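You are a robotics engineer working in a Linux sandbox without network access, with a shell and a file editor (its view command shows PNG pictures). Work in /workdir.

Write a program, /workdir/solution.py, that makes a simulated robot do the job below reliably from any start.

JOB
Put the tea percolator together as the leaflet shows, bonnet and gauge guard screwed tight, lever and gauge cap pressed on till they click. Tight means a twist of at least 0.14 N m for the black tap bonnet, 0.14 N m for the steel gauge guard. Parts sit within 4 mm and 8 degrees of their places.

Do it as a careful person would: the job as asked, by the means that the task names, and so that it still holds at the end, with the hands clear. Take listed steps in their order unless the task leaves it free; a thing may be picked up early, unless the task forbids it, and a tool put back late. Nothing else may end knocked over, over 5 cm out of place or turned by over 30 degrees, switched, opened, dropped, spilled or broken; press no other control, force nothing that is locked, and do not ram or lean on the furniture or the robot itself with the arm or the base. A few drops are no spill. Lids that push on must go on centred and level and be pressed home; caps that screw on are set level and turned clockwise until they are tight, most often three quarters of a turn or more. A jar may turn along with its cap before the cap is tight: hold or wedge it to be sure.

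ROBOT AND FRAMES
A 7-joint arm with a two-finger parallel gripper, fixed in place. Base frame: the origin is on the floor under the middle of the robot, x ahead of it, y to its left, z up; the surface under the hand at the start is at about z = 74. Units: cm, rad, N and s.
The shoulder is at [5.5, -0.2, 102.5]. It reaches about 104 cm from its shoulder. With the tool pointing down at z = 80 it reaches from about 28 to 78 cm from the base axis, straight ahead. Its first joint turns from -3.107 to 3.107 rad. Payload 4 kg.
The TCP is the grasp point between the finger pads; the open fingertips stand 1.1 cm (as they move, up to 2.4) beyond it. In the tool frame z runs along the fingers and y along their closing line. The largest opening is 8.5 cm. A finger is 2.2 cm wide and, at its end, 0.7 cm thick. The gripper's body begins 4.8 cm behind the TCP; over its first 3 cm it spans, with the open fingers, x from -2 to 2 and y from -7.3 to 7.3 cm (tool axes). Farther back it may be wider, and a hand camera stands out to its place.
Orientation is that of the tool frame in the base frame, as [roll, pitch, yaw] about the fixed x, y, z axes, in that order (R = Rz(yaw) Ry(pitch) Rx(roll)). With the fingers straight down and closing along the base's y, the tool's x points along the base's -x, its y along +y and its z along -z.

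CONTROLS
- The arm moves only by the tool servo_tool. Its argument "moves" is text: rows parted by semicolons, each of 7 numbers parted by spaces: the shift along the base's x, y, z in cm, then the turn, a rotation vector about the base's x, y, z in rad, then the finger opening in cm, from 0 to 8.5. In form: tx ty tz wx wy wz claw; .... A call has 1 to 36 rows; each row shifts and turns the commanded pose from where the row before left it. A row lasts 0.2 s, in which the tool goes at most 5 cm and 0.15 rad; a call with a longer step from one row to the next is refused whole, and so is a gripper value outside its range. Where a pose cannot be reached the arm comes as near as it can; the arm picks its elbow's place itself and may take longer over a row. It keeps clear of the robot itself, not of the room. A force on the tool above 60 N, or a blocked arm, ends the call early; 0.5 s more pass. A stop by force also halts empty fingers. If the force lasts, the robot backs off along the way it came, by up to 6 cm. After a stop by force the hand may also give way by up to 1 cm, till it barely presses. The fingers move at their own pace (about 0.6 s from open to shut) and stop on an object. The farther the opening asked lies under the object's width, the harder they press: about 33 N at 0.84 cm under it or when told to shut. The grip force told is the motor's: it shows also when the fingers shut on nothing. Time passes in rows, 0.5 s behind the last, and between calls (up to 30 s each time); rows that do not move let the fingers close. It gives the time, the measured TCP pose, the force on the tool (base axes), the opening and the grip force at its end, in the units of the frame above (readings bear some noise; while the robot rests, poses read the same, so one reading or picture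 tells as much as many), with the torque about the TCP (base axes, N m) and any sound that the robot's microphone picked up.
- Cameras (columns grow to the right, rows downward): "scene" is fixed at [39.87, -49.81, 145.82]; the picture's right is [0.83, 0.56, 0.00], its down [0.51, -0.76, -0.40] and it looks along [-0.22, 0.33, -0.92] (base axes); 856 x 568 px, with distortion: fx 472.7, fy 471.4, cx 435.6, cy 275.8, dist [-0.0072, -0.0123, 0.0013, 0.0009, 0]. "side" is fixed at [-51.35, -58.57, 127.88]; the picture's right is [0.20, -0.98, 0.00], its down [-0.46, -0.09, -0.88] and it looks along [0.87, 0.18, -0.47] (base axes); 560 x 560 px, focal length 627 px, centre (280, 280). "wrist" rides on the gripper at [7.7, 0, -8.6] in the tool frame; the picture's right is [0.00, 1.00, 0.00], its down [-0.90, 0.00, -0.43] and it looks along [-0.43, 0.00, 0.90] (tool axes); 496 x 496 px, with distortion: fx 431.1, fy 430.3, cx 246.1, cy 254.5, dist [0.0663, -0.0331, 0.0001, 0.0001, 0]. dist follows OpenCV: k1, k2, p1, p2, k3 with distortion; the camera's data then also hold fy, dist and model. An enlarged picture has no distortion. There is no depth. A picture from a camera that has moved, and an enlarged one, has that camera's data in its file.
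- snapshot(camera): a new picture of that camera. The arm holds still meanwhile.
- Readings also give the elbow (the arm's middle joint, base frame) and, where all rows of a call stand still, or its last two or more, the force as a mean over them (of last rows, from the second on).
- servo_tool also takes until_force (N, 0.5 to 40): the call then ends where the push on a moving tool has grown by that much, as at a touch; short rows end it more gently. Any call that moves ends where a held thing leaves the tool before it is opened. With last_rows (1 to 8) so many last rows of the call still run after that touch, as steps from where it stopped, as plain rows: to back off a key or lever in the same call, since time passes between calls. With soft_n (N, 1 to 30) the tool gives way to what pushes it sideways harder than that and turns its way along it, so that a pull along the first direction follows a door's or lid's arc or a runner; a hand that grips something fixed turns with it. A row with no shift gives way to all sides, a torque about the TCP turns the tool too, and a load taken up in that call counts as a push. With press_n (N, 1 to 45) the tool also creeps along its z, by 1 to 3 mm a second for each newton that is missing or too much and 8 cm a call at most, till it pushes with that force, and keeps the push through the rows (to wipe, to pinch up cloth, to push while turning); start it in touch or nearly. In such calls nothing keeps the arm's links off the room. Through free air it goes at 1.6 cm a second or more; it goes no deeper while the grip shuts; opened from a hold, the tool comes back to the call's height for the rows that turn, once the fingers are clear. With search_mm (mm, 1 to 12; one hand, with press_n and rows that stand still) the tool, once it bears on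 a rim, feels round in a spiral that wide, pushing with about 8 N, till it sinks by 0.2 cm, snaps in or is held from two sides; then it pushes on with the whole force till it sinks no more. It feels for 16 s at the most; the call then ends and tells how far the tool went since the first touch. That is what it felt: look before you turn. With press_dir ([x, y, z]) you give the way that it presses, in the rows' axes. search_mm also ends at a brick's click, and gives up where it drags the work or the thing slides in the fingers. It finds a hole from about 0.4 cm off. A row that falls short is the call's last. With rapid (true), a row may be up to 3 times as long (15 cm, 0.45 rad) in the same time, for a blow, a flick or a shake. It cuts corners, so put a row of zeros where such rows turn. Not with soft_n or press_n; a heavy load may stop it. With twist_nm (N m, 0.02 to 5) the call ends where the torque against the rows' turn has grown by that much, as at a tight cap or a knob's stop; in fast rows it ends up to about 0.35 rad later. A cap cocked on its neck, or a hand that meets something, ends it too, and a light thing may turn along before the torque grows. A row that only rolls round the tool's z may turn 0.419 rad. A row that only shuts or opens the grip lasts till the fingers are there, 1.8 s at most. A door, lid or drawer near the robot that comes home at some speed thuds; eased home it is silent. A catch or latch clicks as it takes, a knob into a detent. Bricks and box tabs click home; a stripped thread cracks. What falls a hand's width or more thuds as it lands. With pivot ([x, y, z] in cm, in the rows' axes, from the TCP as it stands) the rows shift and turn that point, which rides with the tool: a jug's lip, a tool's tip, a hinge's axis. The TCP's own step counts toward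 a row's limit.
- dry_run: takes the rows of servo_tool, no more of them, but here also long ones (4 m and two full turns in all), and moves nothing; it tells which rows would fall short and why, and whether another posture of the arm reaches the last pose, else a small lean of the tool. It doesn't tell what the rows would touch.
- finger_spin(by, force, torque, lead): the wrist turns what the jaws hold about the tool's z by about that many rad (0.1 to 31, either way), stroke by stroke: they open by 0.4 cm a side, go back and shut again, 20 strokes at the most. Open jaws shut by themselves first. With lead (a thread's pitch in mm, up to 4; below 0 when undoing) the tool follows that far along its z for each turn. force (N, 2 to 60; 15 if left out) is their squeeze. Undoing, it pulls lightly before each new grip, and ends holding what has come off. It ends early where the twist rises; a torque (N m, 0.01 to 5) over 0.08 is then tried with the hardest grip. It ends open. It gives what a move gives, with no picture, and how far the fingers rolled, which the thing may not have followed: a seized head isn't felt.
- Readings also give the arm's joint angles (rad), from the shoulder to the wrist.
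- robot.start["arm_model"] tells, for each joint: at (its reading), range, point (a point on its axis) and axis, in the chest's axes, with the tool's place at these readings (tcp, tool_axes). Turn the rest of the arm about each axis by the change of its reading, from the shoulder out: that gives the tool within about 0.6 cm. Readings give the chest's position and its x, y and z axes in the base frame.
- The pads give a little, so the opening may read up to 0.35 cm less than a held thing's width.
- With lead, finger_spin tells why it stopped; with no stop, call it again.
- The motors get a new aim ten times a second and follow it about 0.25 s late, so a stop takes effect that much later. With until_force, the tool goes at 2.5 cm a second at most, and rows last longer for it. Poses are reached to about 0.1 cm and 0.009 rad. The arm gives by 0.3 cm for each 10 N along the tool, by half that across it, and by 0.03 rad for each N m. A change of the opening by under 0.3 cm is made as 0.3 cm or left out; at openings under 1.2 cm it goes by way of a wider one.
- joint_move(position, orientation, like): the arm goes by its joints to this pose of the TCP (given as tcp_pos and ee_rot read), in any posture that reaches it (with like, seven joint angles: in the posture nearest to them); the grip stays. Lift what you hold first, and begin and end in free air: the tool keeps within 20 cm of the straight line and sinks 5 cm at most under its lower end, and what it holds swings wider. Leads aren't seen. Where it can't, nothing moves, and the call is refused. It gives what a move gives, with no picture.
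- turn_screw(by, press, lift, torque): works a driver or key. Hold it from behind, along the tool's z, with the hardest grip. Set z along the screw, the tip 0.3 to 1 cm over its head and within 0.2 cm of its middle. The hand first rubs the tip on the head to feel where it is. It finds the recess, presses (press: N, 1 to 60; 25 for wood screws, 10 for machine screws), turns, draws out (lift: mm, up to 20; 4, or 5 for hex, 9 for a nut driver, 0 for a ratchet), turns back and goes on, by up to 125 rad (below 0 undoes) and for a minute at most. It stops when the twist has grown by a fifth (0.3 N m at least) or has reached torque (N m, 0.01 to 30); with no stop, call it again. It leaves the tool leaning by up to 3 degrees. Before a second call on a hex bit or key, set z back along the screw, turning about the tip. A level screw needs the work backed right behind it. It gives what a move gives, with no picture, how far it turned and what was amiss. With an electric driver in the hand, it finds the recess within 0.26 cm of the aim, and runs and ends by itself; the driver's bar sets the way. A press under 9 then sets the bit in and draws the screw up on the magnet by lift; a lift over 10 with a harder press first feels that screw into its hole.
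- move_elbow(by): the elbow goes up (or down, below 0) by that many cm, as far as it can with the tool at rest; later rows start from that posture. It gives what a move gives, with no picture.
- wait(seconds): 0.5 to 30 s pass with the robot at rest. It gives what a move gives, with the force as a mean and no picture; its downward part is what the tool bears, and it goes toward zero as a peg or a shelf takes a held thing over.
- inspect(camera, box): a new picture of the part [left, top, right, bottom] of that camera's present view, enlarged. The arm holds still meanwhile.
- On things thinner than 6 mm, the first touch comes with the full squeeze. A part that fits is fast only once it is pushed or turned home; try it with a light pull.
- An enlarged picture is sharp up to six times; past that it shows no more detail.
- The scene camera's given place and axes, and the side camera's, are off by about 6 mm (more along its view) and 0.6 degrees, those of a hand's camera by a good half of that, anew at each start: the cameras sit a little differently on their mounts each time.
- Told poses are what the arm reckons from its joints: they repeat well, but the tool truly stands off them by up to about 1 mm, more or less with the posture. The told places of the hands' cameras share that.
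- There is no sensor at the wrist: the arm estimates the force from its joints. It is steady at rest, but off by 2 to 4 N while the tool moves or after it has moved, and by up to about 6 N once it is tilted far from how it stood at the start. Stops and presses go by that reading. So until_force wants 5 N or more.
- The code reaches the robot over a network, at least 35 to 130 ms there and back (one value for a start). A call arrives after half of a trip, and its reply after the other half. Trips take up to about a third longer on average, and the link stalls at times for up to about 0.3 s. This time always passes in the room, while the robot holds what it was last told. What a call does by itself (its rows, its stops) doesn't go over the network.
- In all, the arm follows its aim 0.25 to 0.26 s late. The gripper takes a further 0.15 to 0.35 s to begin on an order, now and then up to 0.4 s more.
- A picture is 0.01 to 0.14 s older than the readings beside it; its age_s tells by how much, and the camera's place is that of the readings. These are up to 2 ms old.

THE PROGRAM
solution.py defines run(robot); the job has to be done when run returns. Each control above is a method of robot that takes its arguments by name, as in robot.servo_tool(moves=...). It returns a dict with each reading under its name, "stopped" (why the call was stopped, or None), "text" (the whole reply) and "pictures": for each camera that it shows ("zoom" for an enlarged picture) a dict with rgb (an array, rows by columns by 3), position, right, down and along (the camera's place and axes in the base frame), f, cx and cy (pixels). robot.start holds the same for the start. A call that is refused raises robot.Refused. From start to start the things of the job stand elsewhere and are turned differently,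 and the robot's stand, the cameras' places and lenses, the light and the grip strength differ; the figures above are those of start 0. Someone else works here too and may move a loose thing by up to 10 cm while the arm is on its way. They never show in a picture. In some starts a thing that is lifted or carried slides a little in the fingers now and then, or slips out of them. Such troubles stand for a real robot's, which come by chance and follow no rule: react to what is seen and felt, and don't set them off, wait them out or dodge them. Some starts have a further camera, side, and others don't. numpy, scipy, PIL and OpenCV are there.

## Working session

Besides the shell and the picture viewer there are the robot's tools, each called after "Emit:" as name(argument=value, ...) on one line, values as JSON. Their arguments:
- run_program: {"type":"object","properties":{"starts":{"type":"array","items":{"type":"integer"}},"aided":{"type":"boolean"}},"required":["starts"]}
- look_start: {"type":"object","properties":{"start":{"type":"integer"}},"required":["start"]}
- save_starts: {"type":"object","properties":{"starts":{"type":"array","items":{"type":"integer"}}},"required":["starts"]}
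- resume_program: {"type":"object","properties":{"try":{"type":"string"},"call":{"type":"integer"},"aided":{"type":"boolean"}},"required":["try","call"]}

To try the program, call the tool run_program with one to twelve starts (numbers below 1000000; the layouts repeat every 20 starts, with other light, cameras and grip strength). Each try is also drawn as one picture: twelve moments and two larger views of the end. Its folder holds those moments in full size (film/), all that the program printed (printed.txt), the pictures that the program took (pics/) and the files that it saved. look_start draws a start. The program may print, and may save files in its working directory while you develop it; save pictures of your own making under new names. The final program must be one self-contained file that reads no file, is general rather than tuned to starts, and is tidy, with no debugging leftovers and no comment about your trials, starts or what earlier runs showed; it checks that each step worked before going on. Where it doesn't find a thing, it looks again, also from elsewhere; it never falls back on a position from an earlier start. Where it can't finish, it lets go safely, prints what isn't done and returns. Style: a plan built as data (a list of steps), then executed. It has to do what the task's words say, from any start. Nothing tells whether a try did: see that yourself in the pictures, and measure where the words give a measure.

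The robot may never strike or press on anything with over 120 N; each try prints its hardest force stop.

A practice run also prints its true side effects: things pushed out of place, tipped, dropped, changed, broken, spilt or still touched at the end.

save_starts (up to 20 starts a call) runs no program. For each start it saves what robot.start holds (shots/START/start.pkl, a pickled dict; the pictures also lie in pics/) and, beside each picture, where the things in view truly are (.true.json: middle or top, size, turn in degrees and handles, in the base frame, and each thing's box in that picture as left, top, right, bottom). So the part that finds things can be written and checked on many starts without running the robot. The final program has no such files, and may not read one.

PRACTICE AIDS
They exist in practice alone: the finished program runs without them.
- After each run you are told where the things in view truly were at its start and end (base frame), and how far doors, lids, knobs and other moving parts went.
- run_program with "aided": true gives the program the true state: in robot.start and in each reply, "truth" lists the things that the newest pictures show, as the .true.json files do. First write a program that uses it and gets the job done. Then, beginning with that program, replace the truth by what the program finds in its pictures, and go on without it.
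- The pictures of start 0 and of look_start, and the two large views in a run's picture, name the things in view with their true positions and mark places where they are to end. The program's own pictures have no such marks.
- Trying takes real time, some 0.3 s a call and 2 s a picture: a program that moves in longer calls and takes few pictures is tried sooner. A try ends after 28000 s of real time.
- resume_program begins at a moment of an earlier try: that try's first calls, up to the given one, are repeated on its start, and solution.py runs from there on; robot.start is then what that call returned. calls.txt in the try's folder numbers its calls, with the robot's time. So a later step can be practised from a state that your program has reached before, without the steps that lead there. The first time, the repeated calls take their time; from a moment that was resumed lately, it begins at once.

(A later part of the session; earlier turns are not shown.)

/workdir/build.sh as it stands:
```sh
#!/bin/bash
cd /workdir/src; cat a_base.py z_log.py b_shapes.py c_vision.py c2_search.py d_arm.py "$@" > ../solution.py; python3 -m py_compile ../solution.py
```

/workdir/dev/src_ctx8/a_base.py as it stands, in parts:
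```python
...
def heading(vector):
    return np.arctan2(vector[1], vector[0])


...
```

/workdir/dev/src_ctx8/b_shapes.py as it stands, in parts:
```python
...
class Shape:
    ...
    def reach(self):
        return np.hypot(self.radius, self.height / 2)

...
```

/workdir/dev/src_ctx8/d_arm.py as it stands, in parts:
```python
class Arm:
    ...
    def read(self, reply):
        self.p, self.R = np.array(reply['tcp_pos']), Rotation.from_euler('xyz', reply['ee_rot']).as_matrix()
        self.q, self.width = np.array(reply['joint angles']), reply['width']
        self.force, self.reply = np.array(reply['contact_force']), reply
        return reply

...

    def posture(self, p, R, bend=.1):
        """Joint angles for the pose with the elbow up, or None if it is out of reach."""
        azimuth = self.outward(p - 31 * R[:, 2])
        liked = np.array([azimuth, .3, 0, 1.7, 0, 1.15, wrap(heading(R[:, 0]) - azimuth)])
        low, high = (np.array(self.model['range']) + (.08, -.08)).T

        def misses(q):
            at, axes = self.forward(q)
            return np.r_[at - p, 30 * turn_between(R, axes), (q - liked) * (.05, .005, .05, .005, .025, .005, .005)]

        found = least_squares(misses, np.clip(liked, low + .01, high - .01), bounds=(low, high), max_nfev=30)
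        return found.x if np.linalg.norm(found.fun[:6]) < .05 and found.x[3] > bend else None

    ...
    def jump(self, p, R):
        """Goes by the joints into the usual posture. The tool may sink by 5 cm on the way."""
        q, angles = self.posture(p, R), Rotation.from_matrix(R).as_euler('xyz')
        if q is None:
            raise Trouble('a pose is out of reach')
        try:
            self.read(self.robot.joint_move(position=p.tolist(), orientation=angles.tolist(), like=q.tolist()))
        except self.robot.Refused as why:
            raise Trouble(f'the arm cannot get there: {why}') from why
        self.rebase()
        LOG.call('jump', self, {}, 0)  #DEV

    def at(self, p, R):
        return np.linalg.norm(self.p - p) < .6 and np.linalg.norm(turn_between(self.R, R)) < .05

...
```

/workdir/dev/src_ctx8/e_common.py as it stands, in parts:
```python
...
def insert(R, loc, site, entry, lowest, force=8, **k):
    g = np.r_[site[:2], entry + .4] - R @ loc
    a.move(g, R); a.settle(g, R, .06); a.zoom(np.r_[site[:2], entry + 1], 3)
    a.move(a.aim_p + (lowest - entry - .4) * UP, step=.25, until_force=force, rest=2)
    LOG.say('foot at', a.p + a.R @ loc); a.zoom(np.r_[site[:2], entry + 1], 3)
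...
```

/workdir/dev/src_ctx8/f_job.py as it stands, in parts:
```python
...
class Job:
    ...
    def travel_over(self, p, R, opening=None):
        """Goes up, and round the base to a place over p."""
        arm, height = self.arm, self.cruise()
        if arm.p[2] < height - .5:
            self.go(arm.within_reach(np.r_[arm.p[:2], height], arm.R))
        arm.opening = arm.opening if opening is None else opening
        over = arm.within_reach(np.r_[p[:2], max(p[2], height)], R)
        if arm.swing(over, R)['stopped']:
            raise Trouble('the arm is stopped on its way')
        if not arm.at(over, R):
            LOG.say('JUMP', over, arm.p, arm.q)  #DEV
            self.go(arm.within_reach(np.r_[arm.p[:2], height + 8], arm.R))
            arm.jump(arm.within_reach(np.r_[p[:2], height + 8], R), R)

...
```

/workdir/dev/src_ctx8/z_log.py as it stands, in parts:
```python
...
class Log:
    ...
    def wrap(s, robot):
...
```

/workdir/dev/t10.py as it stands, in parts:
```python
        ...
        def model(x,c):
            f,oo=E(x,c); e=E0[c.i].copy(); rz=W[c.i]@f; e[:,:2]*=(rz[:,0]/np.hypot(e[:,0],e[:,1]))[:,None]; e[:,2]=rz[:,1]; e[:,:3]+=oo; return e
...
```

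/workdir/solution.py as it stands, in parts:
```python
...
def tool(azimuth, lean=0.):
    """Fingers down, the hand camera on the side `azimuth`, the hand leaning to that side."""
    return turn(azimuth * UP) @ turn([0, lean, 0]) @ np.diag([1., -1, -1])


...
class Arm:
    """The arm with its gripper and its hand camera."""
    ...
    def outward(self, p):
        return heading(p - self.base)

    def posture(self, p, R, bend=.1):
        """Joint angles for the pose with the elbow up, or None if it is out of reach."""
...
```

```bash
cd /workdir; cat src/z_log.py | head -80; grep -n 'DEV' src/d_arm.py src/f_job.py | cut -c1-220
```

```text
import pickle, time
np.set_printoptions(suppress=True, linewidth=220, precision=3)
class Log:
    def __init__(s): s.f = None; s.n = 0; s.k = 0; s.truth = {}; s.shots = []; s.t0 = time.time(); s.quiet = False; s.held = None; s.last_stop = ''
    def say(s, *a):
        if s.quiet: return
        if s.f is None: s.f = open('log.txt', 'w')
        print(*[np.round(x, 3) if isinstance(x, (float, np.floating)) else x for x in a], file=s.f, flush=True)
    def call(s, kind, arm, options, n):
        r = arm.reply
        if r['stopped']: s.last_stop = r['stopped'][:200]
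        skip = ('clock','tcp_pos','ee_rot','contact_force','moment','width','gripper_force','joint angles','elbow','chest position','chest axes',"joints allow a turn about the tool's z of")
        extra = [l for l in r['text'].split('\n') if l.split(':')[0] not in skip and l.strip() and l != r['stopped']]
        s.say('  ', '#%d' % s.n, kind, n, options or '', np.round(arm.p, 2), 'err', np.round(arm.p - arm.aim_p, 2), np.round(turn_between(arm.aim_R, arm.R), 3), 'F', r['contact_force'], 'M', r['moment'], 'w', r['width'], r['gripper_force'], 'q7', round(arm.q[6], 2), 't', r['clock'], *(['|', str(r['stopped']).split('; the commanded pose')[0], extra] if extra or r['stopped'] else []))
    def shot(s, shot, pic):
        if s.quiet: return
        shot.n = s.n
        cv2.imwrite(('pano%03d.jpg' if 'position' not in pic else 'z%03d.jpg') % s.n, np.clip(shot.rgb, 0, 255).astype(np.uint8)[..., ::-1], [cv2.IMWRITE_JPEG_QUALITY, 95])
        s.shots.append(dict({k: v for k, v in pic.items() if k != 'rgb'}, n=s.n, truth={k: (v.get('centre'), v.get('yaw'), v.get('tilt'), v['n']) for k, v in s.truth.items()}, eye=shot.eye, axes=shot.axes, hand=shot.hand))
        pickle.dump(s.shots, open('shots.pkl', 'wb'))
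    def draw(s, shots, outlines, name):
        if s.quiet: return
        ims = []
        for shot, E in zip(shots, outlines):
            im = (255 * (shot.rgb / 255) ** .7).astype(np.uint8)
            for u in shot.pixels(E[:, :3]):
                if np.abs(u).max() < 5000: cv2.circle(im, tuple(np.round(u * 8).astype(int)), 7, (0, 255, 0), -1, cv2.LINE_AA, 3)
            ims.append(im)
        cv2.imwrite('o%03d_%s.jpg' % (s.n, name.replace(' ', '_')), np.hstack(ims)[..., ::-1])
    def wrap(s, robot):
        log = s
        class Proxy:
            start = robot.start; Refused = robot.Refused
            def __getattr__(self, name):
                def call(**k):
                    r = getattr(robot, name)(**k); log.n += 1; log.note(r); return r
                return call
        s.note(robot.start); return Proxy()
    def note(s, r):
        t = r.get('truth')
        if t:
            if isinstance(t, dict): t = t.get('things', [])
            for th in t:
                old = s.truth.get(th['name'])
                if old and 'tray' not in th['name'] and not (s.held and s.held.split()[-1] == th['name'].split()[-1]) and 'centre' in th and (np.linalg.norm(np.subtract(old['centre'], th['centre'])) > .25 or abs(old.get('tilt', 0) - th.get('tilt', 0)) > 2):
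                    s.say('MOVED', th['name'], old['centre'], old.get('yaw'), old.get('tilt'), '#%d' % old['n'], '->', th['centre'], th.get('yaw'), th.get('tilt'), '#%d' % s.n)
                s.truth[th['name']] = dict(th, n=s.n)
    def true(s, name):
        for k, v in s.truth.items():
            if k.split()[-1] == name.split()[-1]: return v
    def error(s, name, thing):
        t = s.true(name)
        return t and thing and 'err %s tilt %s' % (np.round(thing.middle - t['centre'], 2), t['tilt'])
    def site(s, along):
        t = s.true('percolator')
        if t: return np.array(t['centre'][:2]) + (along - 6.75) * turn(np.radians(t['yaw'] + 270) * UP)[:2, 0]
    def held_at(s, shot, name, held):
        s.shots[-1]['held'] = (name, held.p, held.R); pickle.dump(s.shots, open('shots.pkl', 'wb'))
    def final(s, job):
        job.robot.snapshot(camera='scene'); job.arm.snapshot()
        t = s.true('percolator')
        out = ''
        if t:
            R = turn(np.radians(t['yaw'] + 270) * UP); p = np.r_[t['centre'][:2], 74] - 6.75 * R[:, 0]
            for i, step in enumerate(PLAN):
                u = s.true(step.part)
                if not u: continue
                d = (np.r_[u['centre'][:2], u['foot_top_z'][0]] - p) @ R - ((TAP, GAUGE, POT)[(i > 4) + (i > 8)], 0, step.seat)
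                yaw = 0 if SHAPES[step.part].round else (u['yaw'] - t['yaw'] + 90) % 180 - 90
                if np.linalg.norm(d) > .25 or u['tilt'] > 3 or abs(yaw) > 3: out += '%s %s tilt %s yaw %s age %d; ' % (step.part, np.round(d, 2), u['tilt'], yaw, s.n - u['n'])
        print('real', round(time.time() - s.t0), 'calls', s.n, out)
LOG = Log()
src/d_arm.py:33:            LOG.call('servo', self, options, len(part))  #DEV
src/d_arm.py:121:        LOG.call('jump', self, {}, 0)  #DEV
src/d_arm.py:129:        LOG.shot(shot, picture)  #DEV
src/d_arm.py:186:        LOG.say('calib', x, _, scores.max())  #DEV
src/d_arm.py:187:        LOG.draw(shots, [placed(edges(x, s), *pose(x, s)) for s in shots], 'calib')  #DEV
src/f_job.py:188:            LOG.say('JUMP', over, arm.p, arm.q)  #DEV
src/f_job.py:239:            LOG.say('body', score, max(shares), np.sort(shares)[-12], share, body.p, np.degrees(heading(body.R[:, 0])))  #DEV
src/f_job.py:252:            LOG.say('moved?', len(seen_edges(self.body, shot, others)), find_near([shot], self.body, .4, others)[1])  #DEV
src/f_job.py:273:                LOG.say('guide', step.guide, found.p, found.p - guide.p, share)  #DEV
src/f_job.py:278:        LOG.say('bias', step.part, (ends[1] - ends[0]) / 2 @ arm.R, (entries[1] - entries[0]) / 2 @ arm.R, 'mean', np.mean(entries, 0), np.mean(ends, 0), 'true', LOG.site(self.body.local(ends[0])[0]))  #
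src/f_job.py:312:        LOG.say('found', name, score, thing and thing.p, LOG.error(name, thing))  #DEV
src/f_job.py:359:        LOG.say('close', name, turned, [(round(s, 2), round(np.degrees(t.tilt))) for s, t in found[:6]], thing and thing.middle, LOG.error(name, thing))  #DEV
src/f_job.py:360:        if thing: LOG.draw(shots, [placed(seen_edges(thing, s, self.things()), thing.p, thing.R) for s in shots], 'close')  #DEV
src/f_job.py:373:            LOG.say('wide', name, bool(earlier), [(round(s, 2), np.round(t.middle, 1).tolist()) for s, t in found[:4]], LOG.true(name) and LOG.true(name)['centre'])  #DEV
src/f_job.py:398:                LOG.say('neighbour', name, share, colour_match(found, [shot], others), LOG.error(name, found))  #DEV
src/f_job.py:408:        LOG.say('examine', name, found.p, found.p - thing.p, np.degrees(heading(found.R[:, 0])), share, 1, LOG.error(name, found))  #DEV
src/f_job.py:409:        LOG.draw([shot], [placed(seen_edges(found, shot, others), found.p, found.R)], name)  #DEV
src/f_job.py:444:        LOG.say('choose', name, grip.cost, grip.p, grip.width, *[(round(np.degrees(heading(np.cross(grip.on(e)[1][:, 1], -UP)))), round(np.degrees(np.arcsin(grip.on(e)[1][2, 0])))) for e in (thing, goal)
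src/f_job.py:472:        LOG.held = name  #DEV
src/f_job.py:509:        t = LOG.true(step.part)  #DEV
src/f_job.py:510:        LOG.say('in hand', step.part, (found.p - held.p) @ arm.R, np.degrees(turn_between(held.R, found.R)) @ arm.R[:, 1], share, 'true offset', t and (t['centre'] - held.middle) @ arm.R, t and t['tilt']
src/f_job.py:511:        LOG.held_at(shot, step.part, held)  #DEV
src/f_job.py:512:        LOG.draw([shot], [placed(seen_edges(found, shot), found.p, found.R)], 'held')  #DEV
src/f_job.py:514:            print('SLID', step.part, np.round((found.middle - held.middle) @ arm.R, 2), t and np.round((t['centre'] - held.middle) @ arm.R, 2), t and t['tilt'], '#', LOG.n)  #DEV
src/f_job.py:543:        LOG.held = None  #DEV
src/f_job.py:604:            LOG.say('touch', step.part, self.held_thing().p - end, stop)  #DEV
src/f_job.py:611:                LOG.say('NUDGED', step.part, self.held_thing().p - end, stop)  #DEV
src/f_job.py:619:            LOG.say('pressed', step.part, self.held_thing().p - TABLE * UP, self.arm.heard)  #DEV
src/f_job.py:665:            LOG.say('stroke', got, twists.taken[-1] if twists.taken else np.median(twists.idle), turned / 2 / np.pi, arm.p[2] - tips(full)[2] - fingertip(step.width), arm.reply['gripper_force'])  #DEV
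src/f_job.py:682:            LOG.say('hard', np.round(twists.taken[-4:], 2).tolist(), self.arm.p - end)  #DEV
src/f_job.py:702:        LOG.held = None  #DEV
src/f_job.py:767:            print('DROPPED', step.part, np.round(self.arm.p, 1), self.arm.heard, '#', LOG.n)  #DEV
src/f_job.py:768:        LOG.held = None  #DEV
src/f_job.py:775:            LOG.say('STEP', step.part, attempt, 'real', time.time() - LOG.t0)  #DEV
src/f_job.py:785:                LOG.say('TROUBLE', why, '#', LOG.n)  #DEV
src/f_job.py:808:    robot = LOG.wrap(robot)  #DEV
src/f_job.py:809:    job = Job(robot)  #DEV
src/f_job.py:810:    job.run()  #DEV
src/f_job.py:811:    return LOG.final(job)  #DEV
```

```bash
cd /workdir; ./build.sh f_job.py; grep -c LOG solution.py
```

```text
40
```

Emit:
run_program(starts=[208], aided=true)

```text
start 208: the program ran to its end; ended at 235 s after 170 calls; force stops 0; side effects: none; picture: runs/042_start208/film.png
truly, at the start (base frame, cm): tea percolator middle [27.2, -35.7, 85.2], turned -135.0 degrees; white valve cup middle [25.6, -58.6, 75.9], turned -135.0 degrees; brass plunger middle [7.1, -41.8, 77.2], turned -135.0 degrees; orange gauge seal middle [11.1, -72.9, 75.2], turned -135.0 degrees; clear gauge tube middle [2.9, -46.0, 78.7], turned -135.0 degrees; steel riser stem middle [-4.6, -54.1, 80.8], turned -135.0 degrees; steel tea basket middle [60.1, -18.2, 76.4], turned 157.0 degrees; steel basket cover middle [51.3, -30.0, 75.7], turned -135.0 degrees; percolator lid middle [43.8, -12.7, 76.8], turned -135.0 degrees; grey drip pan middle [15.0, -54.4, 75.4], turned -135.0 degrees; black tap bonnet middle [20.0, -63.6, 75.8], turned -135.0 degrees; red tap lever middle [15.6, -68.4, 77.5], turned -135.0 degrees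; steel gauge guard middle [4.0, -56.3, 78.9], turned -135.0 degrees; blue gauge cap middle [-0.7, -61.0, 75.9], turned -135.0 degrees; teal parts tray middle [9.7, -56.9, 75.1], turned -135.0 degrees
truly, at the end (base frame, cm): tea percolator middle [27.2, -35.7, 85.2], turned -135.0 degrees; white valve cup middle [25.6, -58.6, 75.9], turned -135.0 degrees; brass plunger middle [7.1, -41.8, 77.2], turned -135.0 degrees; orange gauge seal middle [11.1, -72.9, 75.2], turned -135.0 degrees; clear gauge tube middle [2.9, -46.0, 78.7], turned -135.0 degrees; steel riser stem middle [-4.6, -54.1, 80.8], turned -135.0 degrees; steel tea basket middle [60.1, -18.2, 76.4], turned 157.0 degrees; steel basket cover middle [51.3, -30.0, 75.7], turned -135.0 degrees; percolator lid middle [43.8, -12.7, 76.8], turned -135.0 degrees; grey drip pan middle [19.5, -27.9, 75.8], turned -135.0 degrees; black tap bonnet middle [20.0, -63.6, 75.8], turned -135.0 degrees; red tap lever middle [15.6, -68.4, 77.5], turned -135.0 degrees; steel gauge guard middle [4.0, -56.3, 78.9], turned -135.0 degrees; blue gauge cap middle [-0.7, -61.0, 75.9], turned -135.0 degrees; teal parts tray middle [9.7, -56.9, 75.1], turned -135.0 degrees; teal parts tray middle [48.8, -17.7, 74.7], turned -135.0 degrees
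valve cup: the arm does not get there; trying again
valve cup: the arm does not get there; trying again
valve cup: the arm does not get there; trying again
valve cup: the arm does not get there; trying again
valve cup: the arm does not get there; trying again
valve cup: the arm does not get there; trying again
valve cup: the arm does not get there; trying again
valve cup: the arm does not get there; trying again
valve cup: the arm does not get there; trying again
valve cup: the arm does not get there; trying again
valve cup: it keeps going wrong. Not done: valve cup, plunger, bonnet, lever, seal, guard, tube, cap, stem, basket, cover, lid
real 108 calls 170 valve cup [-26.06  17.32  -9.8 ] tilt 0 yaw 0 age 0; plunger [ -1.1   18.53 -10.6 ] tilt 0 yaw 0 age 0; bonnet [-25.64  24.82 -10.8 ] tilt 0 yaw 0 age 0; lever [-25.92  31.32 -13.6 ] tilt 0 yaw 0.0 age 0; seal [-19.82  37.69 -10.8 ] tilt 0 yaw 0 age 0; guard [ -3.06  30.97 -10.4 ] tilt 0 yaw 0 age 0; tube [  5.    24.47 -12.4 ] tilt 0 yaw 0 age 0; cap [ -3.06  37.62 -18.5 ] tilt 0 yaw 0 age 0; stem [16.23 35.5  -7.6 ] tilt 0 yaw 0 age 0; basket [ -4.14 -35.64 -15.1 ] tilt 0 yaw 0 age 0; cover [ -6.26 -21.07 -18.5 ] tilt 0 yaw 0 age 0; lid [ 11.28 -28.   -21.3 ] tilt 0 yaw 0 age 0;
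```

```bash
cd /workdir; L=$(find runs/042_start208 -name log.txt); echo $L; grep -nE '^ +#(1[0-9]|2[0-4]|6[5-9]|7[0-9]|8[0-9]|9[0-2]) ' $L | cut -c1-520
```

```text
runs/042_start208/log.txt
7:   #10 servo 13  [ 19.47 -27.95 102.41] err [-0.05  0.02  0.01] [ 0.004 -0.002 -0.002] F [-0.4, -2.0, 1.6] M [0.36, -0.09, 0.0] w 8.51 0.1 q7 -1.23 t 14.4
8:   #11 servo 2  [ 19.45 -27.94  95.22] err [-0.07  0.03  0.02] [ 0.005 -0.     0.001] F [-1.3, -0.1, 0.1] M [0.16, -0.18, 0.02] w 8.51 0.1 q7 -1.24 t 15.4
9:   #13 servo 2  [ 19.43 -27.87 102.41] err [-0.02  0.07  0.01] [ 0.    -0.003  0.   ] F [0.4, -0.2, 0.6] M [0.07, 0.06, -0.08] w 8.51 0.0 q7 -1.23 t 16.6
10:   #14 servo 22  [ 19.47 -27.87 102.42] err [-0.05  0.1   0.02] [-0.004 -0.001 -0.001] F [-1.4, 0.6, 1.2] M [-0.04, -0.08, -0.02] w 8.51 0.0 q7 1.91 t 21.6
11:   #15 servo 2  [ 19.46 -27.84  95.14] err [-0.06  0.13 -0.06] [ 0.004  0.004 -0.003] F [-0.9, 0.4, -0.7] M [-0.04, 0.03, 0.07] w 8.51 0.1 q7 1.89 t 22.6
13:   #17 servo 2  [ 19.39 -27.73 102.41] err [-0.07  0.11  0.01] [-0.003  0.    -0.004] F [-1.2, -0.9, -1.4] M [0.02, -0.2, -0.08] w 8.51 0.2 q7 1.9 t 23.7
14:   #18 servo 12  [ 49.46 -17.83 106.98] err [-0.08  0.11  0.02] [ 0.002  0.002 -0.002] F [-0.6, -0.4, 0.5] M [0.0, 0.03, 0.12] w 8.51 0.0 q7 -0.0 t 26.9
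15:   #23 servo 3  [ 39.28 -13.62 107.01] err [-0.1   0.11  0.05] [-0.001 -0.005  0.001] F [0.5, 0.3, 0.2] M [-0.21, 0.23, 0.02] w 8.51 0.0 q7 0.0 t 28.8
67:   #65 servo 2  [ 11.75 -35.8   81.32] err [ 0.06 -0.01  0.05] [ 0.001 -0.004 -0.   ] F [-0.6, -0.9, 0.1] M [0.18, -0.07, 0.06] w 6.55 0.0 q7 2.71 t 98.2
70:   #67 servo 6  [ 11.82 -35.7  102.41] err [0.07 0.1  0.01] [-0.003  0.    -0.   ] F [-1.0, -0.7, 0.1] M [0.23, -0.02, 0.16] w 6.55 0.0 q7 2.45 t 100.2
71:   #68 servo 15  [ 21.3  -29.82 106.91] err [ 0.04 -0.   -0.05] [-0.003 -0.002 -0.   ] F [-0.6, 0.1, 1.7] M [-0.12, 0.09, -0.02] w 8.51 0.1 q7 0.12 t 103.9
72:   #73 servo 3  [ 16.35 -19.92 106.87] err [ 0.08  0.09 -0.09] [-0.007 -0.005 -0.   ] F [0.3, 2.0, 0.7] M [-0.18, 0.21, -0.17] w 8.51 0.2 q7 0.49 t 106.7
73:   #78 servo 12  [ 19.54 -27.97 102.35] err [ 0.02  0.   -0.05] [-0.002  0.    -0.003] F [-1.9, 1.1, 0.2] M [-0.09, -0.21, 0.03] w 8.51 0.1 q7 -0.75 t 110.5
74:   #79 servo 2  [ 19.66 -28.04 102.25] err [ 0.14 -0.07  7.05] [-0.003  0.    -0.002] F [-1.6, 0.1, 0.0] M [-0.03, -0.18, 0.05] w 8.51 0.1 q7 -0.74 t 111.3 | None ['out of reach, approached as far as the arm can: row 1 (row 1: joint 1 at its end (1 is at the shoulder); short by 3.5 cm and 0.0 rad)']
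75:   #80 servo 2  [ 19.76 -28.08 101.85] err [ 0.24 -0.11  6.65] [-0.008 -0.008  0.007] F [-0.8, -0.2, 0.7] M [0.03, -0.12, 0.12] w 8.51 0.0 q7 -0.73 t 112.1 | None ['out of reach, approached as far as the arm can: row 1 (row 1: joint 1 at its end (1 is at the shoulder); short by 3.2 cm and 0.0 rad)']
77:   #81 servo 4  [ 19.76 -28.08 101.85] err [0. 0. 0.] [0. 0. 0.] F [-0.9, -0.3, 0.7] M [0.03, -0.12, 0.13] w 8.51 0.1 q7 -0.73 t 113.5 | None ['mean force: [-0.84, -0.28, 0.73]']
78:   #82 servo 4  [ 19.76 -28.08 101.85] err [0. 0. 0.] [0. 0. 0.] F [-0.9, -0.3, 0.7] M [0.03, -0.13, 0.12] w 8.51 0.0 q7 -0.73 t 114.9 | None ['mean force: [-0.85, -0.29, 0.73]']
79:   #83 servo 1  [ 19.75 -28.06 105.89] err [-0.01  0.02  0.04] [-0.002 -0.001  0.   ] F [-2.2, -1.1, -0.8] M [0.0, -0.34, 0.01] w 8.51 0.1 q7 -0.78 t 115.7
81:   #85 servo 13  [ 26.   -32.05 108.99] err [-0.   -0.04  0.03] [-0.004 -0.    -0.002] F [-1.2, -0.3, 1.0] M [-0.1, 0.04, 0.04] w 8.51 0.2 q7 0.31 t 119.1
83:   #87 servo 13  [ 19.49 -27.96 102.54] err [-0.03 -0.03  0.14] [-0.006  0.007 -0.001] F [0.0, -0.2, 1.7] M [0.1, 0.01, -0.02] w 8.51 0.0 q7 -0.8 t 122.7
84:   #88 servo 8 {'until_force': 18} [ 19.52 -27.98 101.71] err [ 0.   -0.05  6.51] [-0.01  -0.003  0.001] F [0.7, -0.2, 1.4] M [-0.03, 0.04, 0.03] w 8.51 0.0 q7 -0.75 t 123.8 | None ['out of reach, approached as far as the arm can: row 2 (row 2: joint 1 at its end (1 is at the shoulder); short by 1.0 cm and 0.0 rad)']
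85:   #89 servo 7 {'until_force': 18} [ 19.63 -28.06 101.32] err [ 0.11 -0.13  6.12] [-0.018  0.002 -0.001] F [-0.8, -0.1, 0.1] M [-0.07, 0.01, 0.09] w 8.51 0.0 q7 -0.75 t 124.6 | None ['out of reach, approached as far as the arm can: row 1 (row 1: joint 1 at its end (1 is at the shoulder); short by 0.6 cm and 0.0 rad)']
87:   #90 servo 4  [ 19.64 -28.08 101.34] err [ 0.01 -0.02  0.02] [0.    0.    0.002] F [-0.7, -0.1, 0.1] M [-0.07, 0.01, 0.1] w 8.51 0.0 q7 -0.75 t 126.0 | None ['mean force: [-0.68, -0.13, 0.08]']
88:   #91 servo 4  [ 19.64 -28.08 101.34] err [ 0.01 -0.02  0.02] [0.    0.    0.002] F [-0.7, -0.1, 0.1] M [-0.08, 0.02, 0.09] w 8.51 0.1 q7 -0.75 t 127.4 | None ['mean force: [-0.68, -0.11, 0.08]']
89:   #92 servo 2  [ 19.67 -28.03 105.39] err [0.03 0.05 0.05] [-0.001 -0.001  0.   ] F [-0.8, -2.2, -0.4] M [0.36, -0.14, -0.01] w 8.51 0.0 q7 -0.82 t 128.3
```

```bash
cd /workdir; sed -i "s/'q7', round(arm.q\[6\], 2)/'q', np.round(arm.q, 2)/" src/z_log.py; ./build.sh f_job.py; cat > /tmp/q.py <<'E'
import sys,pickle,numpy as np
sys.path.insert(0,'/workdir')
import solution as S
np.set_printoptions(precision=2,suppress=True)
import glob
st=pickle.load(open(sorted(glob.glob('/workdir/shots/*/start.pkl'))[0],'rb'))
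class R: start=st
a=S.Arm(R)
print(a.base, np.array(a.model['range']))
for r in (22,26,30,34,38,42,46):
  out=[]
  for z,lean in ((107,-.44),(102,0),(95,0),(88,0),(80,0),(88,-.4)):
    p=np.r_[a.base[:2]+r*np.array([.7,-.7]),z]; q=a.posture(p,S.tool(a.outward(p),lean))
    out.append(None if q is None else q[[1,3]])
  print(r,*out)
E
python3 /tmp/q.py
```

```text
[ 6.01 -0.01 89.64] [[-3.05  3.05]
 [-2.2   2.2 ]
 [-3.05  3.05]
 [ 0.03  2.53]
 [-3.05  3.05]
 [-2.04  2.04]
 [-3.05  3.05]]
22 [-0.57  2.23] [-0.19  2.1 ] [0.53 2.26] [0.31 2.41] None None
26 [-0.45  2.19] [-0.08  2.03] [0.09 2.17] [0.34 2.31] [0.44 2.43] None
30 [-0.34  2.14] [0.01 1.94] [0.17 2.08] [0.24 2.22] [0.47 2.31] None
34 [-0.24  2.08] [0.1  1.84] [0.23 1.97] [0.31 2.11] [0.59 2.18] None
38 [0.46 1.98] [0.19 1.73] [0.27 1.87] [0.38 1.99] [0.55 2.07] [0.23 2.37]
42 [-0.04  1.92] [0.28 1.61] [0.35 1.75] [0.45 1.86] [0.61 1.94] [0.29 2.26]
46 [0.06 1.82] [0.37 1.48] [0.44 1.62] [0.53 1.73] [0.67 1.8 ] [0.36 2.15]
```

Emit:
run_program(starts=[208], aided=true)

```text
start 208: the program ran to its end; ended at 239 s after 170 calls; force stops 0; side effects: none; picture: runs/043_start208/film.png
truly, at the start (base frame, cm): tea percolator middle [27.2, -35.7, 85.2], turned -135.0 degrees; white valve cup middle [25.6, -58.6, 75.9], turned -135.0 degrees; brass plunger middle [7.1, -41.8, 77.2], turned -135.0 degrees; orange gauge seal middle [11.1, -72.9, 75.2], turned -135.0 degrees; clear gauge tube middle [2.9, -46.0, 78.7], turned -135.0 degrees; steel riser stem middle [-4.6, -54.1, 80.8], turned -135.0 degrees; steel tea basket middle [60.1, -18.2, 76.4], turned 157.0 degrees; steel basket cover middle [51.3, -30.0, 75.7], turned -135.0 degrees; percolator lid middle [43.8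, -12.7, 76.8], turned -135.0 degrees; grey drip pan middle [15.0, -54.4, 75.4], turned -135.0 degrees; black tap bonnet middle [20.0, -63.6, 75.8], turned -135.0 degrees; red tap lever middle [15.6, -68.4, 77.5], turned -135.0 degrees; steel gauge guard middle [4.0, -56.3, 78.9], turned -135.0 degrees; blue gauge cap middle [-0.7, -61.0, 75.9], turned -135.0 degrees; teal parts tray middle [9.7, -56.9, 75.1], turned -135.0 degrees
truly, at the end (base frame, cm): tea percolator middle [27.2, -35.7, 85.2], turned -135.0 degrees; white valve cup middle [25.6, -58.6, 75.9], turned -135.0 degrees; brass plunger middle [7.1, -41.8, 77.2], turned -135.0 degrees; orange gauge seal middle [11.1, -72.9, 75.2], turned -135.0 degrees; clear gauge tube middle [2.9, -46.0, 78.7], turned -135.0 degrees; steel riser stem middle [-4.6, -54.1, 80.8], turned -135.0 degrees; steel tea basket middle [60.1, -18.2, 76.4], turned 157.0 degrees; steel basket cover middle [51.3, -30.0, 75.7], turned -135.0 degrees; percolator lid middle [43.8, -12.7, 76.8], turned -135.0 degrees; grey drip pan middle [19.4, -27.9, 75.8], turned -135.0 degrees; black tap bonnet middle [20.0, -63.6, 75.8], turned -135.0 degrees; red tap lever middle [15.6, -68.4, 77.5], turned -135.0 degrees; steel gauge guard middle [4.0, -56.3, 78.9], turned -135.0 degrees; blue gauge cap middle [-0.7, -61.0, 75.9], turned -135.0 degrees; teal parts tray middle [9.7, -56.9, 75.1], turned -135.0 degrees; teal parts tray middle [48.8, -17.7, 74.7], turned -135.0 degrees
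valve cup: the arm does not get there; trying again
valve cup: the arm does not get there; trying again
valve cup: the arm does not get there; trying again
valve cup: the arm does not get there; trying again
valve cup: the arm does not get there; trying again
valve cup: the arm does not get there; trying again
valve cup: the arm does not get there; trying again
valve cup: the arm does not get there; trying again
valve cup: the arm does not get there; trying again
valve cup: the arm does not get there; trying again
valve cup: it keeps going wrong. Not done: valve cup, plunger, bonnet, lever, seal, guard, tube, cap, stem, basket, cover, lid
real 125 calls 170 valve cup [-26.06  17.32  -9.8 ] tilt 0 yaw 0 age 0; plunger [ -1.1   18.53 -10.6 ] tilt 0 yaw 0 age 0; bonnet [-25.64  24.82 -10.8 ] tilt 0 yaw 0 age 0; lever [-25.92  31.32 -13.6 ] tilt 0 yaw 0.0 age 0; seal [-19.82  37.69 -10.8 ] tilt 0 yaw 0 age 0; guard [ -3.06  30.97 -10.4 ] tilt 0 yaw 0 age 0; tube [  5.    24.47 -12.4 ] tilt 0 yaw 0 age 0; cap [ -3.06  37.62 -18.5 ] tilt 0 yaw 0 age 0; stem [16.23 35.5  -7.6 ] tilt 0 yaw 0 age 0; basket [ -4.14 -35.64 -15.1 ] tilt 0 yaw 0 age 0; cover [ -6.26 -21.07 -18.5 ] tilt 0 yaw 0 age 0; lid [ 11.28 -28.   -21.3 ] tilt 0 yaw 0 age 0;
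```

```bash
cd /workdir; L=runs/043_start208/log.txt; grep -E '^ +#' $L | sed -E 's/^ +(#[0-9]+) [a-z]+ [0-9]+ (\{[^}]*\})? *(\[[^]]*\]).* q (\[[^]]*\]).*/\1 \3 \4/' | head -62
```

```text
#1 [-10.96 -41.64 108.53] [-1.74  0.33  0.33  1.34 -0.11  1.49 -1.08]
#4 [-10.96 -41.64 108.53] [-1.74  0.33  0.33  1.34 -0.11  1.49 -1.08]
#8 [ 25.96 -31.95 108.89] [-1.15 -0.15 -0.11  1.96 -0.04  0.89  0.04]
#10 [ 19.5 -27.9 102.4] [-1.25  0.04 -0.13  1.89  0.    1.21 -1.24]
#11 [ 19.49 -27.89  95.22] [-1.23  0.13 -0.11  2.05  0.02  0.96 -1.25]
#13 [ 19.48 -27.76 102.43] [-1.22  0.04 -0.1   1.9   0.    1.21 -1.24]
#14 [ 19.49 -27.83 102.44] [-1.22  0.04 -0.1   1.9   0.01  1.2   1.9 ]
#15 [ 19.51 -27.8   95.19] [-1.2   0.13 -0.09  2.06  0.02  0.96  1.88]
#17 [ 19.45 -27.67 102.43] [-1.2   0.03 -0.08  1.9   0.    1.2   1.9 ]
#18 [ 49.49 -17.92 106.89] [-0.41  0.09 -0.01  1.79 -0.    0.81  0.  ]
#23 [ 39.45 -13.61 106.93] [-0.41 -0.18 -0.02  2.04 -0.01  0.83  0.01]
#28 [  9.59 -57.9  106.97] [-1.15  0.36  0.53  1.48 -0.28  0.92  0.21]
#33 [  9.   -46.92 106.95] [-1.    0.08  0.56  1.81 -0.08  0.81  0.08]
#38 [ 19.5  -27.85 102.38] [-0.68  0.03  0.46  1.91 -0.02  1.21 -1.21]
#39 [ 19.54 -27.88  95.17] [-0.7   0.13  0.48  2.07 -0.07  0.97 -1.14]
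#41 [ 19.5  -27.77 102.4 ] [-0.67  0.03  0.47  1.91 -0.01  1.21 -1.22]
#42 [ 19.5  -27.8  102.37] [-0.72  0.03  0.42  1.91 -0.01  1.2   1.93]
#43 [ 19.49 -27.8   95.14] [-0.74  0.12  0.43  2.07 -0.06  0.96  1.98]
#45 [ 19.48 -27.64 102.38] [-0.71  0.02  0.42  1.92 -0.01  1.2   1.92]
#46 [ 12.32 -56.94 102.28] [-1.37  0.78  0.44  0.81 -0.42  1.73  2.46]
#48 [ 12.35 -56.99  83.34] [-1.34  0.92  0.4   1.17 -0.46  1.26  2.58]
#50 [ 12.28 -56.97  77.33] [-1.34  1.    0.4   1.21 -0.5   1.15  2.62]
#51 [ 12.2  -57.21  77.44] [-1.34  1.    0.4   1.2  -0.5   1.15  2.62]
#53 [ 12.21 -57.21  77.47] [-1.34  1.01  0.4   1.2  -0.5   1.16  2.62]
#54 [ 12.22 -57.31  80.4 ] [-1.34  0.97  0.41  1.18 -0.48  1.22  2.6 ]
#55 [ 12.28 -57.04 105.11] [-1.39  0.79  0.43  0.7  -0.42  1.83  2.43]
#56 [ 10.36 -36.98 105.03] [-1.19  0.26  0.48  1.59 -0.22  1.47  2.49]
#57 [ 10.34 -36.92  84.66] [-1.26  0.53  0.42  1.95 -0.42  0.88  2.72]
#59 [ 10.28 -36.9   78.64] [-1.32  0.65  0.33  1.99 -0.48  0.72  2.79]
#60 [ 16.61 -30.53  78.65] [-1.18  0.57  0.27  2.18 -0.53  0.58  2.67]
#61 [ 16.71 -30.73  78.72] [-1.17  0.57  0.27  2.17 -0.53  0.59  2.67]
#62 [ 16.67 -30.68  77.84] [-1.19  0.59  0.26  2.18 -0.55  0.56  2.68]
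#63 [ 16.67 -30.68  77.83] [-1.19  0.59  0.26  2.18 -0.55  0.56  2.68]
#64 [ 16.7  -30.72  79.29] [-1.17  0.56  0.28  2.17 -0.51  0.6   2.65]
#65 [ 11.77 -35.74  81.3 ] [-1.29  0.57  0.32  2.01 -0.43  0.76  2.7 ]
#67 [ 11.93 -35.66 102.36] [-1.18  0.24  0.44  1.69 -0.22  1.37  2.45]
#68 [ 21.42 -29.82 106.84] [-1.36 -0.25 -0.19  2.09 -0.1   0.84  0.11]
#73 [ 16.37 -20.03 106.87] [-1.66 -0.58 -0.19  2.23 -0.31  1.08  0.48]
#78 [ 19.55 -28.01 102.36] [-3.06 -0.33 -1.55  1.87 -0.34  1.29 -0.75]
#79 [ 19.56 -27.99 102.25] [-3.06 -0.33 -1.55  1.87 -0.34  1.28 -0.75]
#80 [ 19.63 -28.07 101.85] [-3.06 -0.33 -1.55  1.89 -0.35  1.26 -0.74]
#81 [ 19.62 -28.07 101.86] [-3.06 -0.33 -1.55  1.89 -0.35  1.26 -0.74]
#82 [ 19.62 -28.07 101.86] [-3.06 -0.33 -1.55  1.89 -0.35  1.26 -0.74]
#83 [ 19.63 -28.06 105.86] [-2.97 -0.28 -1.48  1.79 -0.3   1.38 -0.81]
#85 [ 26.1  -31.99 109.01] [-2.   -0.21 -0.78  1.94 -0.28  0.92  0.32]
#87 [ 19.56 -27.91 102.47] [-3.06 -0.33 -1.55  1.87 -0.34  1.3  -0.74]
#88 [ 19.64 -27.86 101.43] [-3.06 -0.3  -1.59  1.9  -0.32  1.24 -0.78]
#89 [ 19.62 -27.78 100.69] [-3.06 -0.4  -1.5   1.92 -0.42  1.26 -0.66]
#90 [ 19.63 -27.78 100.7 ] [-3.06 -0.4  -1.5   1.92 -0.42  1.26 -0.66]
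#91 [ 19.63 -27.79 100.7 ] [-3.06 -0.4  -1.5   1.92 -0.42  1.26 -0.66]
#92 [ 19.64 -27.82 104.71] [-2.98 -0.37 -1.41  1.82 -0.37  1.38 -0.7 ]
#94 [ 26.08 -32.   108.94] [-2.09 -0.22 -0.83  1.93 -0.32  0.94  0.35]
#96 [ 19.6  -27.95 102.43] [-3.06 -0.35 -1.52  1.87 -0.36  1.31 -0.72]
#97 [ 19.68 -27.95 101.97] [-3.06 -0.4  -1.48  1.88 -0.41  1.31 -0.66]
#98 [ 19.65 -27.83 101.06] [-3.07 -0.4  -1.49  1.91 -0.42  1.28 -0.65]
#99 [ 19.65 -27.83 101.07] [-3.07 -0.4  -1.49  1.91 -0.42  1.28 -0.65]
#100 [ 19.65 -27.83 101.07] [-3.07 -0.4  -1.49  1.91 -0.42  1.28 -0.65]
#101 [ 19.7  -27.82 105.11] [-2.99 -0.38 -1.4   1.81 -0.38  1.4  -0.7 ]
#103 [ 26.05 -31.99 108.94] [-2.07 -0.22 -0.81  1.94 -0.33  0.93  0.36]
#105 [ 19.54 -27.99 102.43] [-3.05 -0.36 -1.5   1.87 -0.38  1.31 -0.7 ]
#106 [ 19.57 -27.84 101.17] [-3.07 -0.38 -1.51  1.91 -0.4   1.28 -0.68]
#107 [ 19.66 -27.91 100.88] [-3.05 -0.38 -1.5   1.92 -0.4   1.25 -0.68]
```

```bash
cd /workdir; python3 - <<'E'
import re
p='src/d_arm.py'; s=open(p).read()
old=s[s.index('    def posture(self, p, R, bend=.1):'):s.index('        low, high = (np.array(self.model')]
new='''    def usual(self, p, R):
        """Joint angles like those in which the arm takes the pose with its elbow up."""
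        azimuth = self.outward(p - 31 * R[:, 2])
        return np.array([azimuth, .3, 0, 1.7, 0, 1.15, wrap(heading(R[:, 0]) - azimuth)])

    def askew(self):
        """Whether the shoulder has swivelled far from its usual posture."""
        return abs(self.q[2]) > 1

    def posture(self, p, R, bend=.1):
        """Joint angles for the pose with the elbow up, or None if it is out of reach."""
        liked = self.usual(p, R)
'''
s=s.replace(old,new)
old=s[s.index("        q, angles = self.posture(p, R), Rotation"):s.index("        try:\n            self.read(self.robot.joint_move")]
s=s.replace(old,"        q, angles = self.usual(p, R), Rotation.from_matrix(R).as_euler('xyz')\n")
open(p,'w').write(s)
p='src/f_job.py'; s=open(p).read()
s=s.replace("        if not arm.at(over, R):\n","        if arm.askew() or not arm.at(over, R):\n")
open(p,'w').write(s)
p='src/z_log.py'; s=open(p).read()
s=s.replace("        r = arm.reply\n","        r = arm.reply\n        s.q3 = max(getattr(s, 'q3', 0), abs(arm.q[2])); s.jumps = getattr(s, 'jumps', 0) + (kind == 'jump')\n")
s=s.replace("'calls', s.n, out)","'calls', s.n, 'q3 %.2f' % s.q3, 'jumps', s.jumps, out[:300])")
open(p,'w').write(s)
E
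sed -n 84,135p src/d_arm.py; sed -n 178,195p src/f_job.py; ./build.sh f_job.py
```

```text
        found = least_squares(misses, np.clip(liked, low + .01, high - .01), bounds=(low, high), max_nfev=30)
        return found.x if np.linalg.norm(found.fun[:6]) < .05 and found.x[3] > bend else None

    def within_reach(self, p, R):
        """The place itself, or one nearer to the robot at which the elbow is still well bent."""
        inward = np.r_[(self.base - p)[:2], 0]
        for share in np.arange(0, .5, .03):
            if self.posture(p + share * inward, R, .55) is not None:
                return p + share * inward
        return p

    def stretch(self, p, R):
        """The share of the arm's length that the pose takes."""
        shoulder, elbow, wrist = np.array(self.model['point'])[[1, 3, 5]]
        away = p - np.linalg.norm(wrist - self.model['tcp']) * R[:, 2] - shoulder - self.robot.start['chest position']
        return np.linalg.norm(away) / (np.linalg.norm(elbow - shoulder) + np.linalg.norm(wrist - elbow))

    def winding(self, p, R):
        """How far the hand is turned against the arm."""
        return wrap(heading(np.cross(R[:, 1], -UP)) - self.outward(p))

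    def swing(self, p, R):
        """Goes round the base to a pose, never winding the wrist past its half turn."""
        start, level = self.aim_p, (1, 1, 0)
        sweep = wrap(self.outward(p) - self.outward(start))
        spin = sweep + self.winding(p, R) - self.winding(start, self.aim_R)
        tilt, end = turn_between(self.aim_R, turn(-spin * UP) @ R), turn(-sweep * UP) @ (p - self.base)
        way = abs(sweep) * max(np.linalg.norm(end * level), np.linalg.norm((start - self.base) * level))
        way += np.linalg.norm(self.base + end - start)
        n = int(max(way / 4.5, (abs(spin) + np.linalg.norm(tilt)) / .145)) + 1
        poses = [(self.base + turn(t * sweep * UP) @ ((1 - t) * (start - self.base) + t * end),
                  turn(t * spin * UP) @ turn(t * tilt) @ self.aim_R) for t in np.linspace(0, 1, n + 1)]
        return self.send([[*(b - a), *turn_between(A, B), self.opening] for (a, A), (b, B) in zip(poses, poses[1:])])

    def jump(self, p, R):
        """Goes by the joints into the usual posture. The tool may sink by 5 cm on the way."""
        q, angles = self.usual(p, R), Rotation.from_matrix(R).as_euler('xyz')
        try:
            self.read(self.robot.joint_move(position=p.tolist(), orientation=angles.tolist(), like=q.tolist()))
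        except self.robot.Refused as why:
            raise Trouble(f'the arm cannot get there: {why}') from why
        self.rebase()
        LOG.call('jump', self, {}, 0)  #DEV

    def at(self, p, R):
        return np.linalg.norm(self.p - p) < .6 and np.linalg.norm(turn_between(self.R, R)) < .05

    def shot(self, picture):
        shot = Shot(picture, self.p + self.R @ self.eye, self.R @ self.axes)
        shot.hand = self.p, self.R, self.width
        LOG.shot(shot, picture)  #DEV
    def travel_over(self, p, R, opening=None):
        """Goes up, and round the base to a place over p."""
        arm, height = self.arm, self.cruise()
        if arm.p[2] < height - .5:
            self.go(arm.within_reach(np.r_[arm.p[:2], height], arm.R))
        arm.opening = arm.opening if opening is None else opening
        over = arm.within_reach(np.r_[p[:2], max(p[2], height)], R)
        if arm.swing(over, R)['stopped']:
            raise Trouble('the arm is stopped on its way')
        if arm.askew() or not arm.at(over, R):
            LOG.say('JUMP', over, arm.p, arm.q)  #DEV
            self.go(arm.within_reach(np.r_[arm.p[:2], height + 8], arm.R))
            arm.jump(arm.within_reach(np.r_[p[:2], height + 8], R), R)

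    def descend(self, p, R):
        care = dict(step=1, until_force=18) if self.wary else {}
        if np.linalg.norm(self.arm.p - p) > .3:
            self.go(p, R, **care)
```

Emit:
run_program(starts=[208], aided=true)

```text
start 208: the program ran to its end; ended at 967 s after 542 calls; force stops 0; side effects: none; picture: runs/044_start208/film.png
truly, at the start (base frame, cm): tea percolator middle [27.2, -35.7, 85.2], turned -135.0 degrees; white valve cup middle [25.6, -58.6, 75.9], turned -135.0 degrees; brass plunger middle [7.1, -41.8, 77.2], turned -135.0 degrees; orange gauge seal middle [11.1, -72.9, 75.2], turned -135.0 degrees; clear gauge tube middle [2.9, -46.0, 78.7], turned -135.0 degrees; steel riser stem middle [-4.6, -54.1, 80.8], turned -135.0 degrees; steel tea basket middle [60.1, -18.2, 76.4], turned 157.0 degrees; steel basket cover middle [51.3, -30.0, 75.7], turned -135.0 degrees; percolator lid middle [43.8, -12.7, 76.8], turned -135.0 degrees; grey drip pan middle [15.0, -54.4, 75.4], turned -135.0 degrees; black tap bonnet middle [20.0, -63.6, 75.8], turned -135.0 degrees; red tap lever middle [15.6, -68.4, 77.5], turned -135.0 degrees; steel gauge guard middle [4.0, -56.3, 78.9], turned -135.0 degrees; blue gauge cap middle [-0.7, -61.0, 75.9], turned -135.0 degrees; teal parts tray middle [9.7, -56.9, 75.1], turned -135.0 degrees
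truly, at the end (base frame, cm): tea percolator middle [27.2, -35.6, 85.2], turned -136.0 degrees; white valve cup middle [19.6, -27.7, 85.7], turned -135.0 degrees; brass plunger middle [19.5, -27.8, 87.8], turned -121.0 degrees; orange gauge seal middle [23.9, -32.2, 86.0], turned -135.0 degrees; clear gauge tube middle [23.8, -32.1, 91.1], turned -105.0 degrees; steel riser stem middle [32.0, -40.5, 88.4], turned -105.0 degrees; steel tea basket middle [32.0, -40.5, 91.5], turned 127.0 degrees; percolator lid middle [32.1, -40.6, 98.1], turned -165.0 degrees; grey drip pan middle [19.6, -27.7, 75.8], turned -136.0 degrees; black tap bonnet middle [19.6, -27.8, 86.6], turned -121.0 degrees; red tap lever middle [19.6, -27.8, 91.1], turned -134.0 degrees; steel gauge guard middle [23.8, -32.1, 89.3], turned -103.0 degrees; blue gauge cap middle [23.8, -32.1, 94.5], turned -105.0 degrees; teal parts tray middle [9.7, -56.9, 75.1], turned -135.0 degrees
cover: it is not between the fingers; trying again
SLID cover [-0.    0.    0.28] [ 0.07 -0.01  0.32] 0 # 507
real 541 calls 542 q3 1.85 jumps 4 lid [-0.25 -0.05  0.  ] tilt 0 yaw 0 age 0;
```

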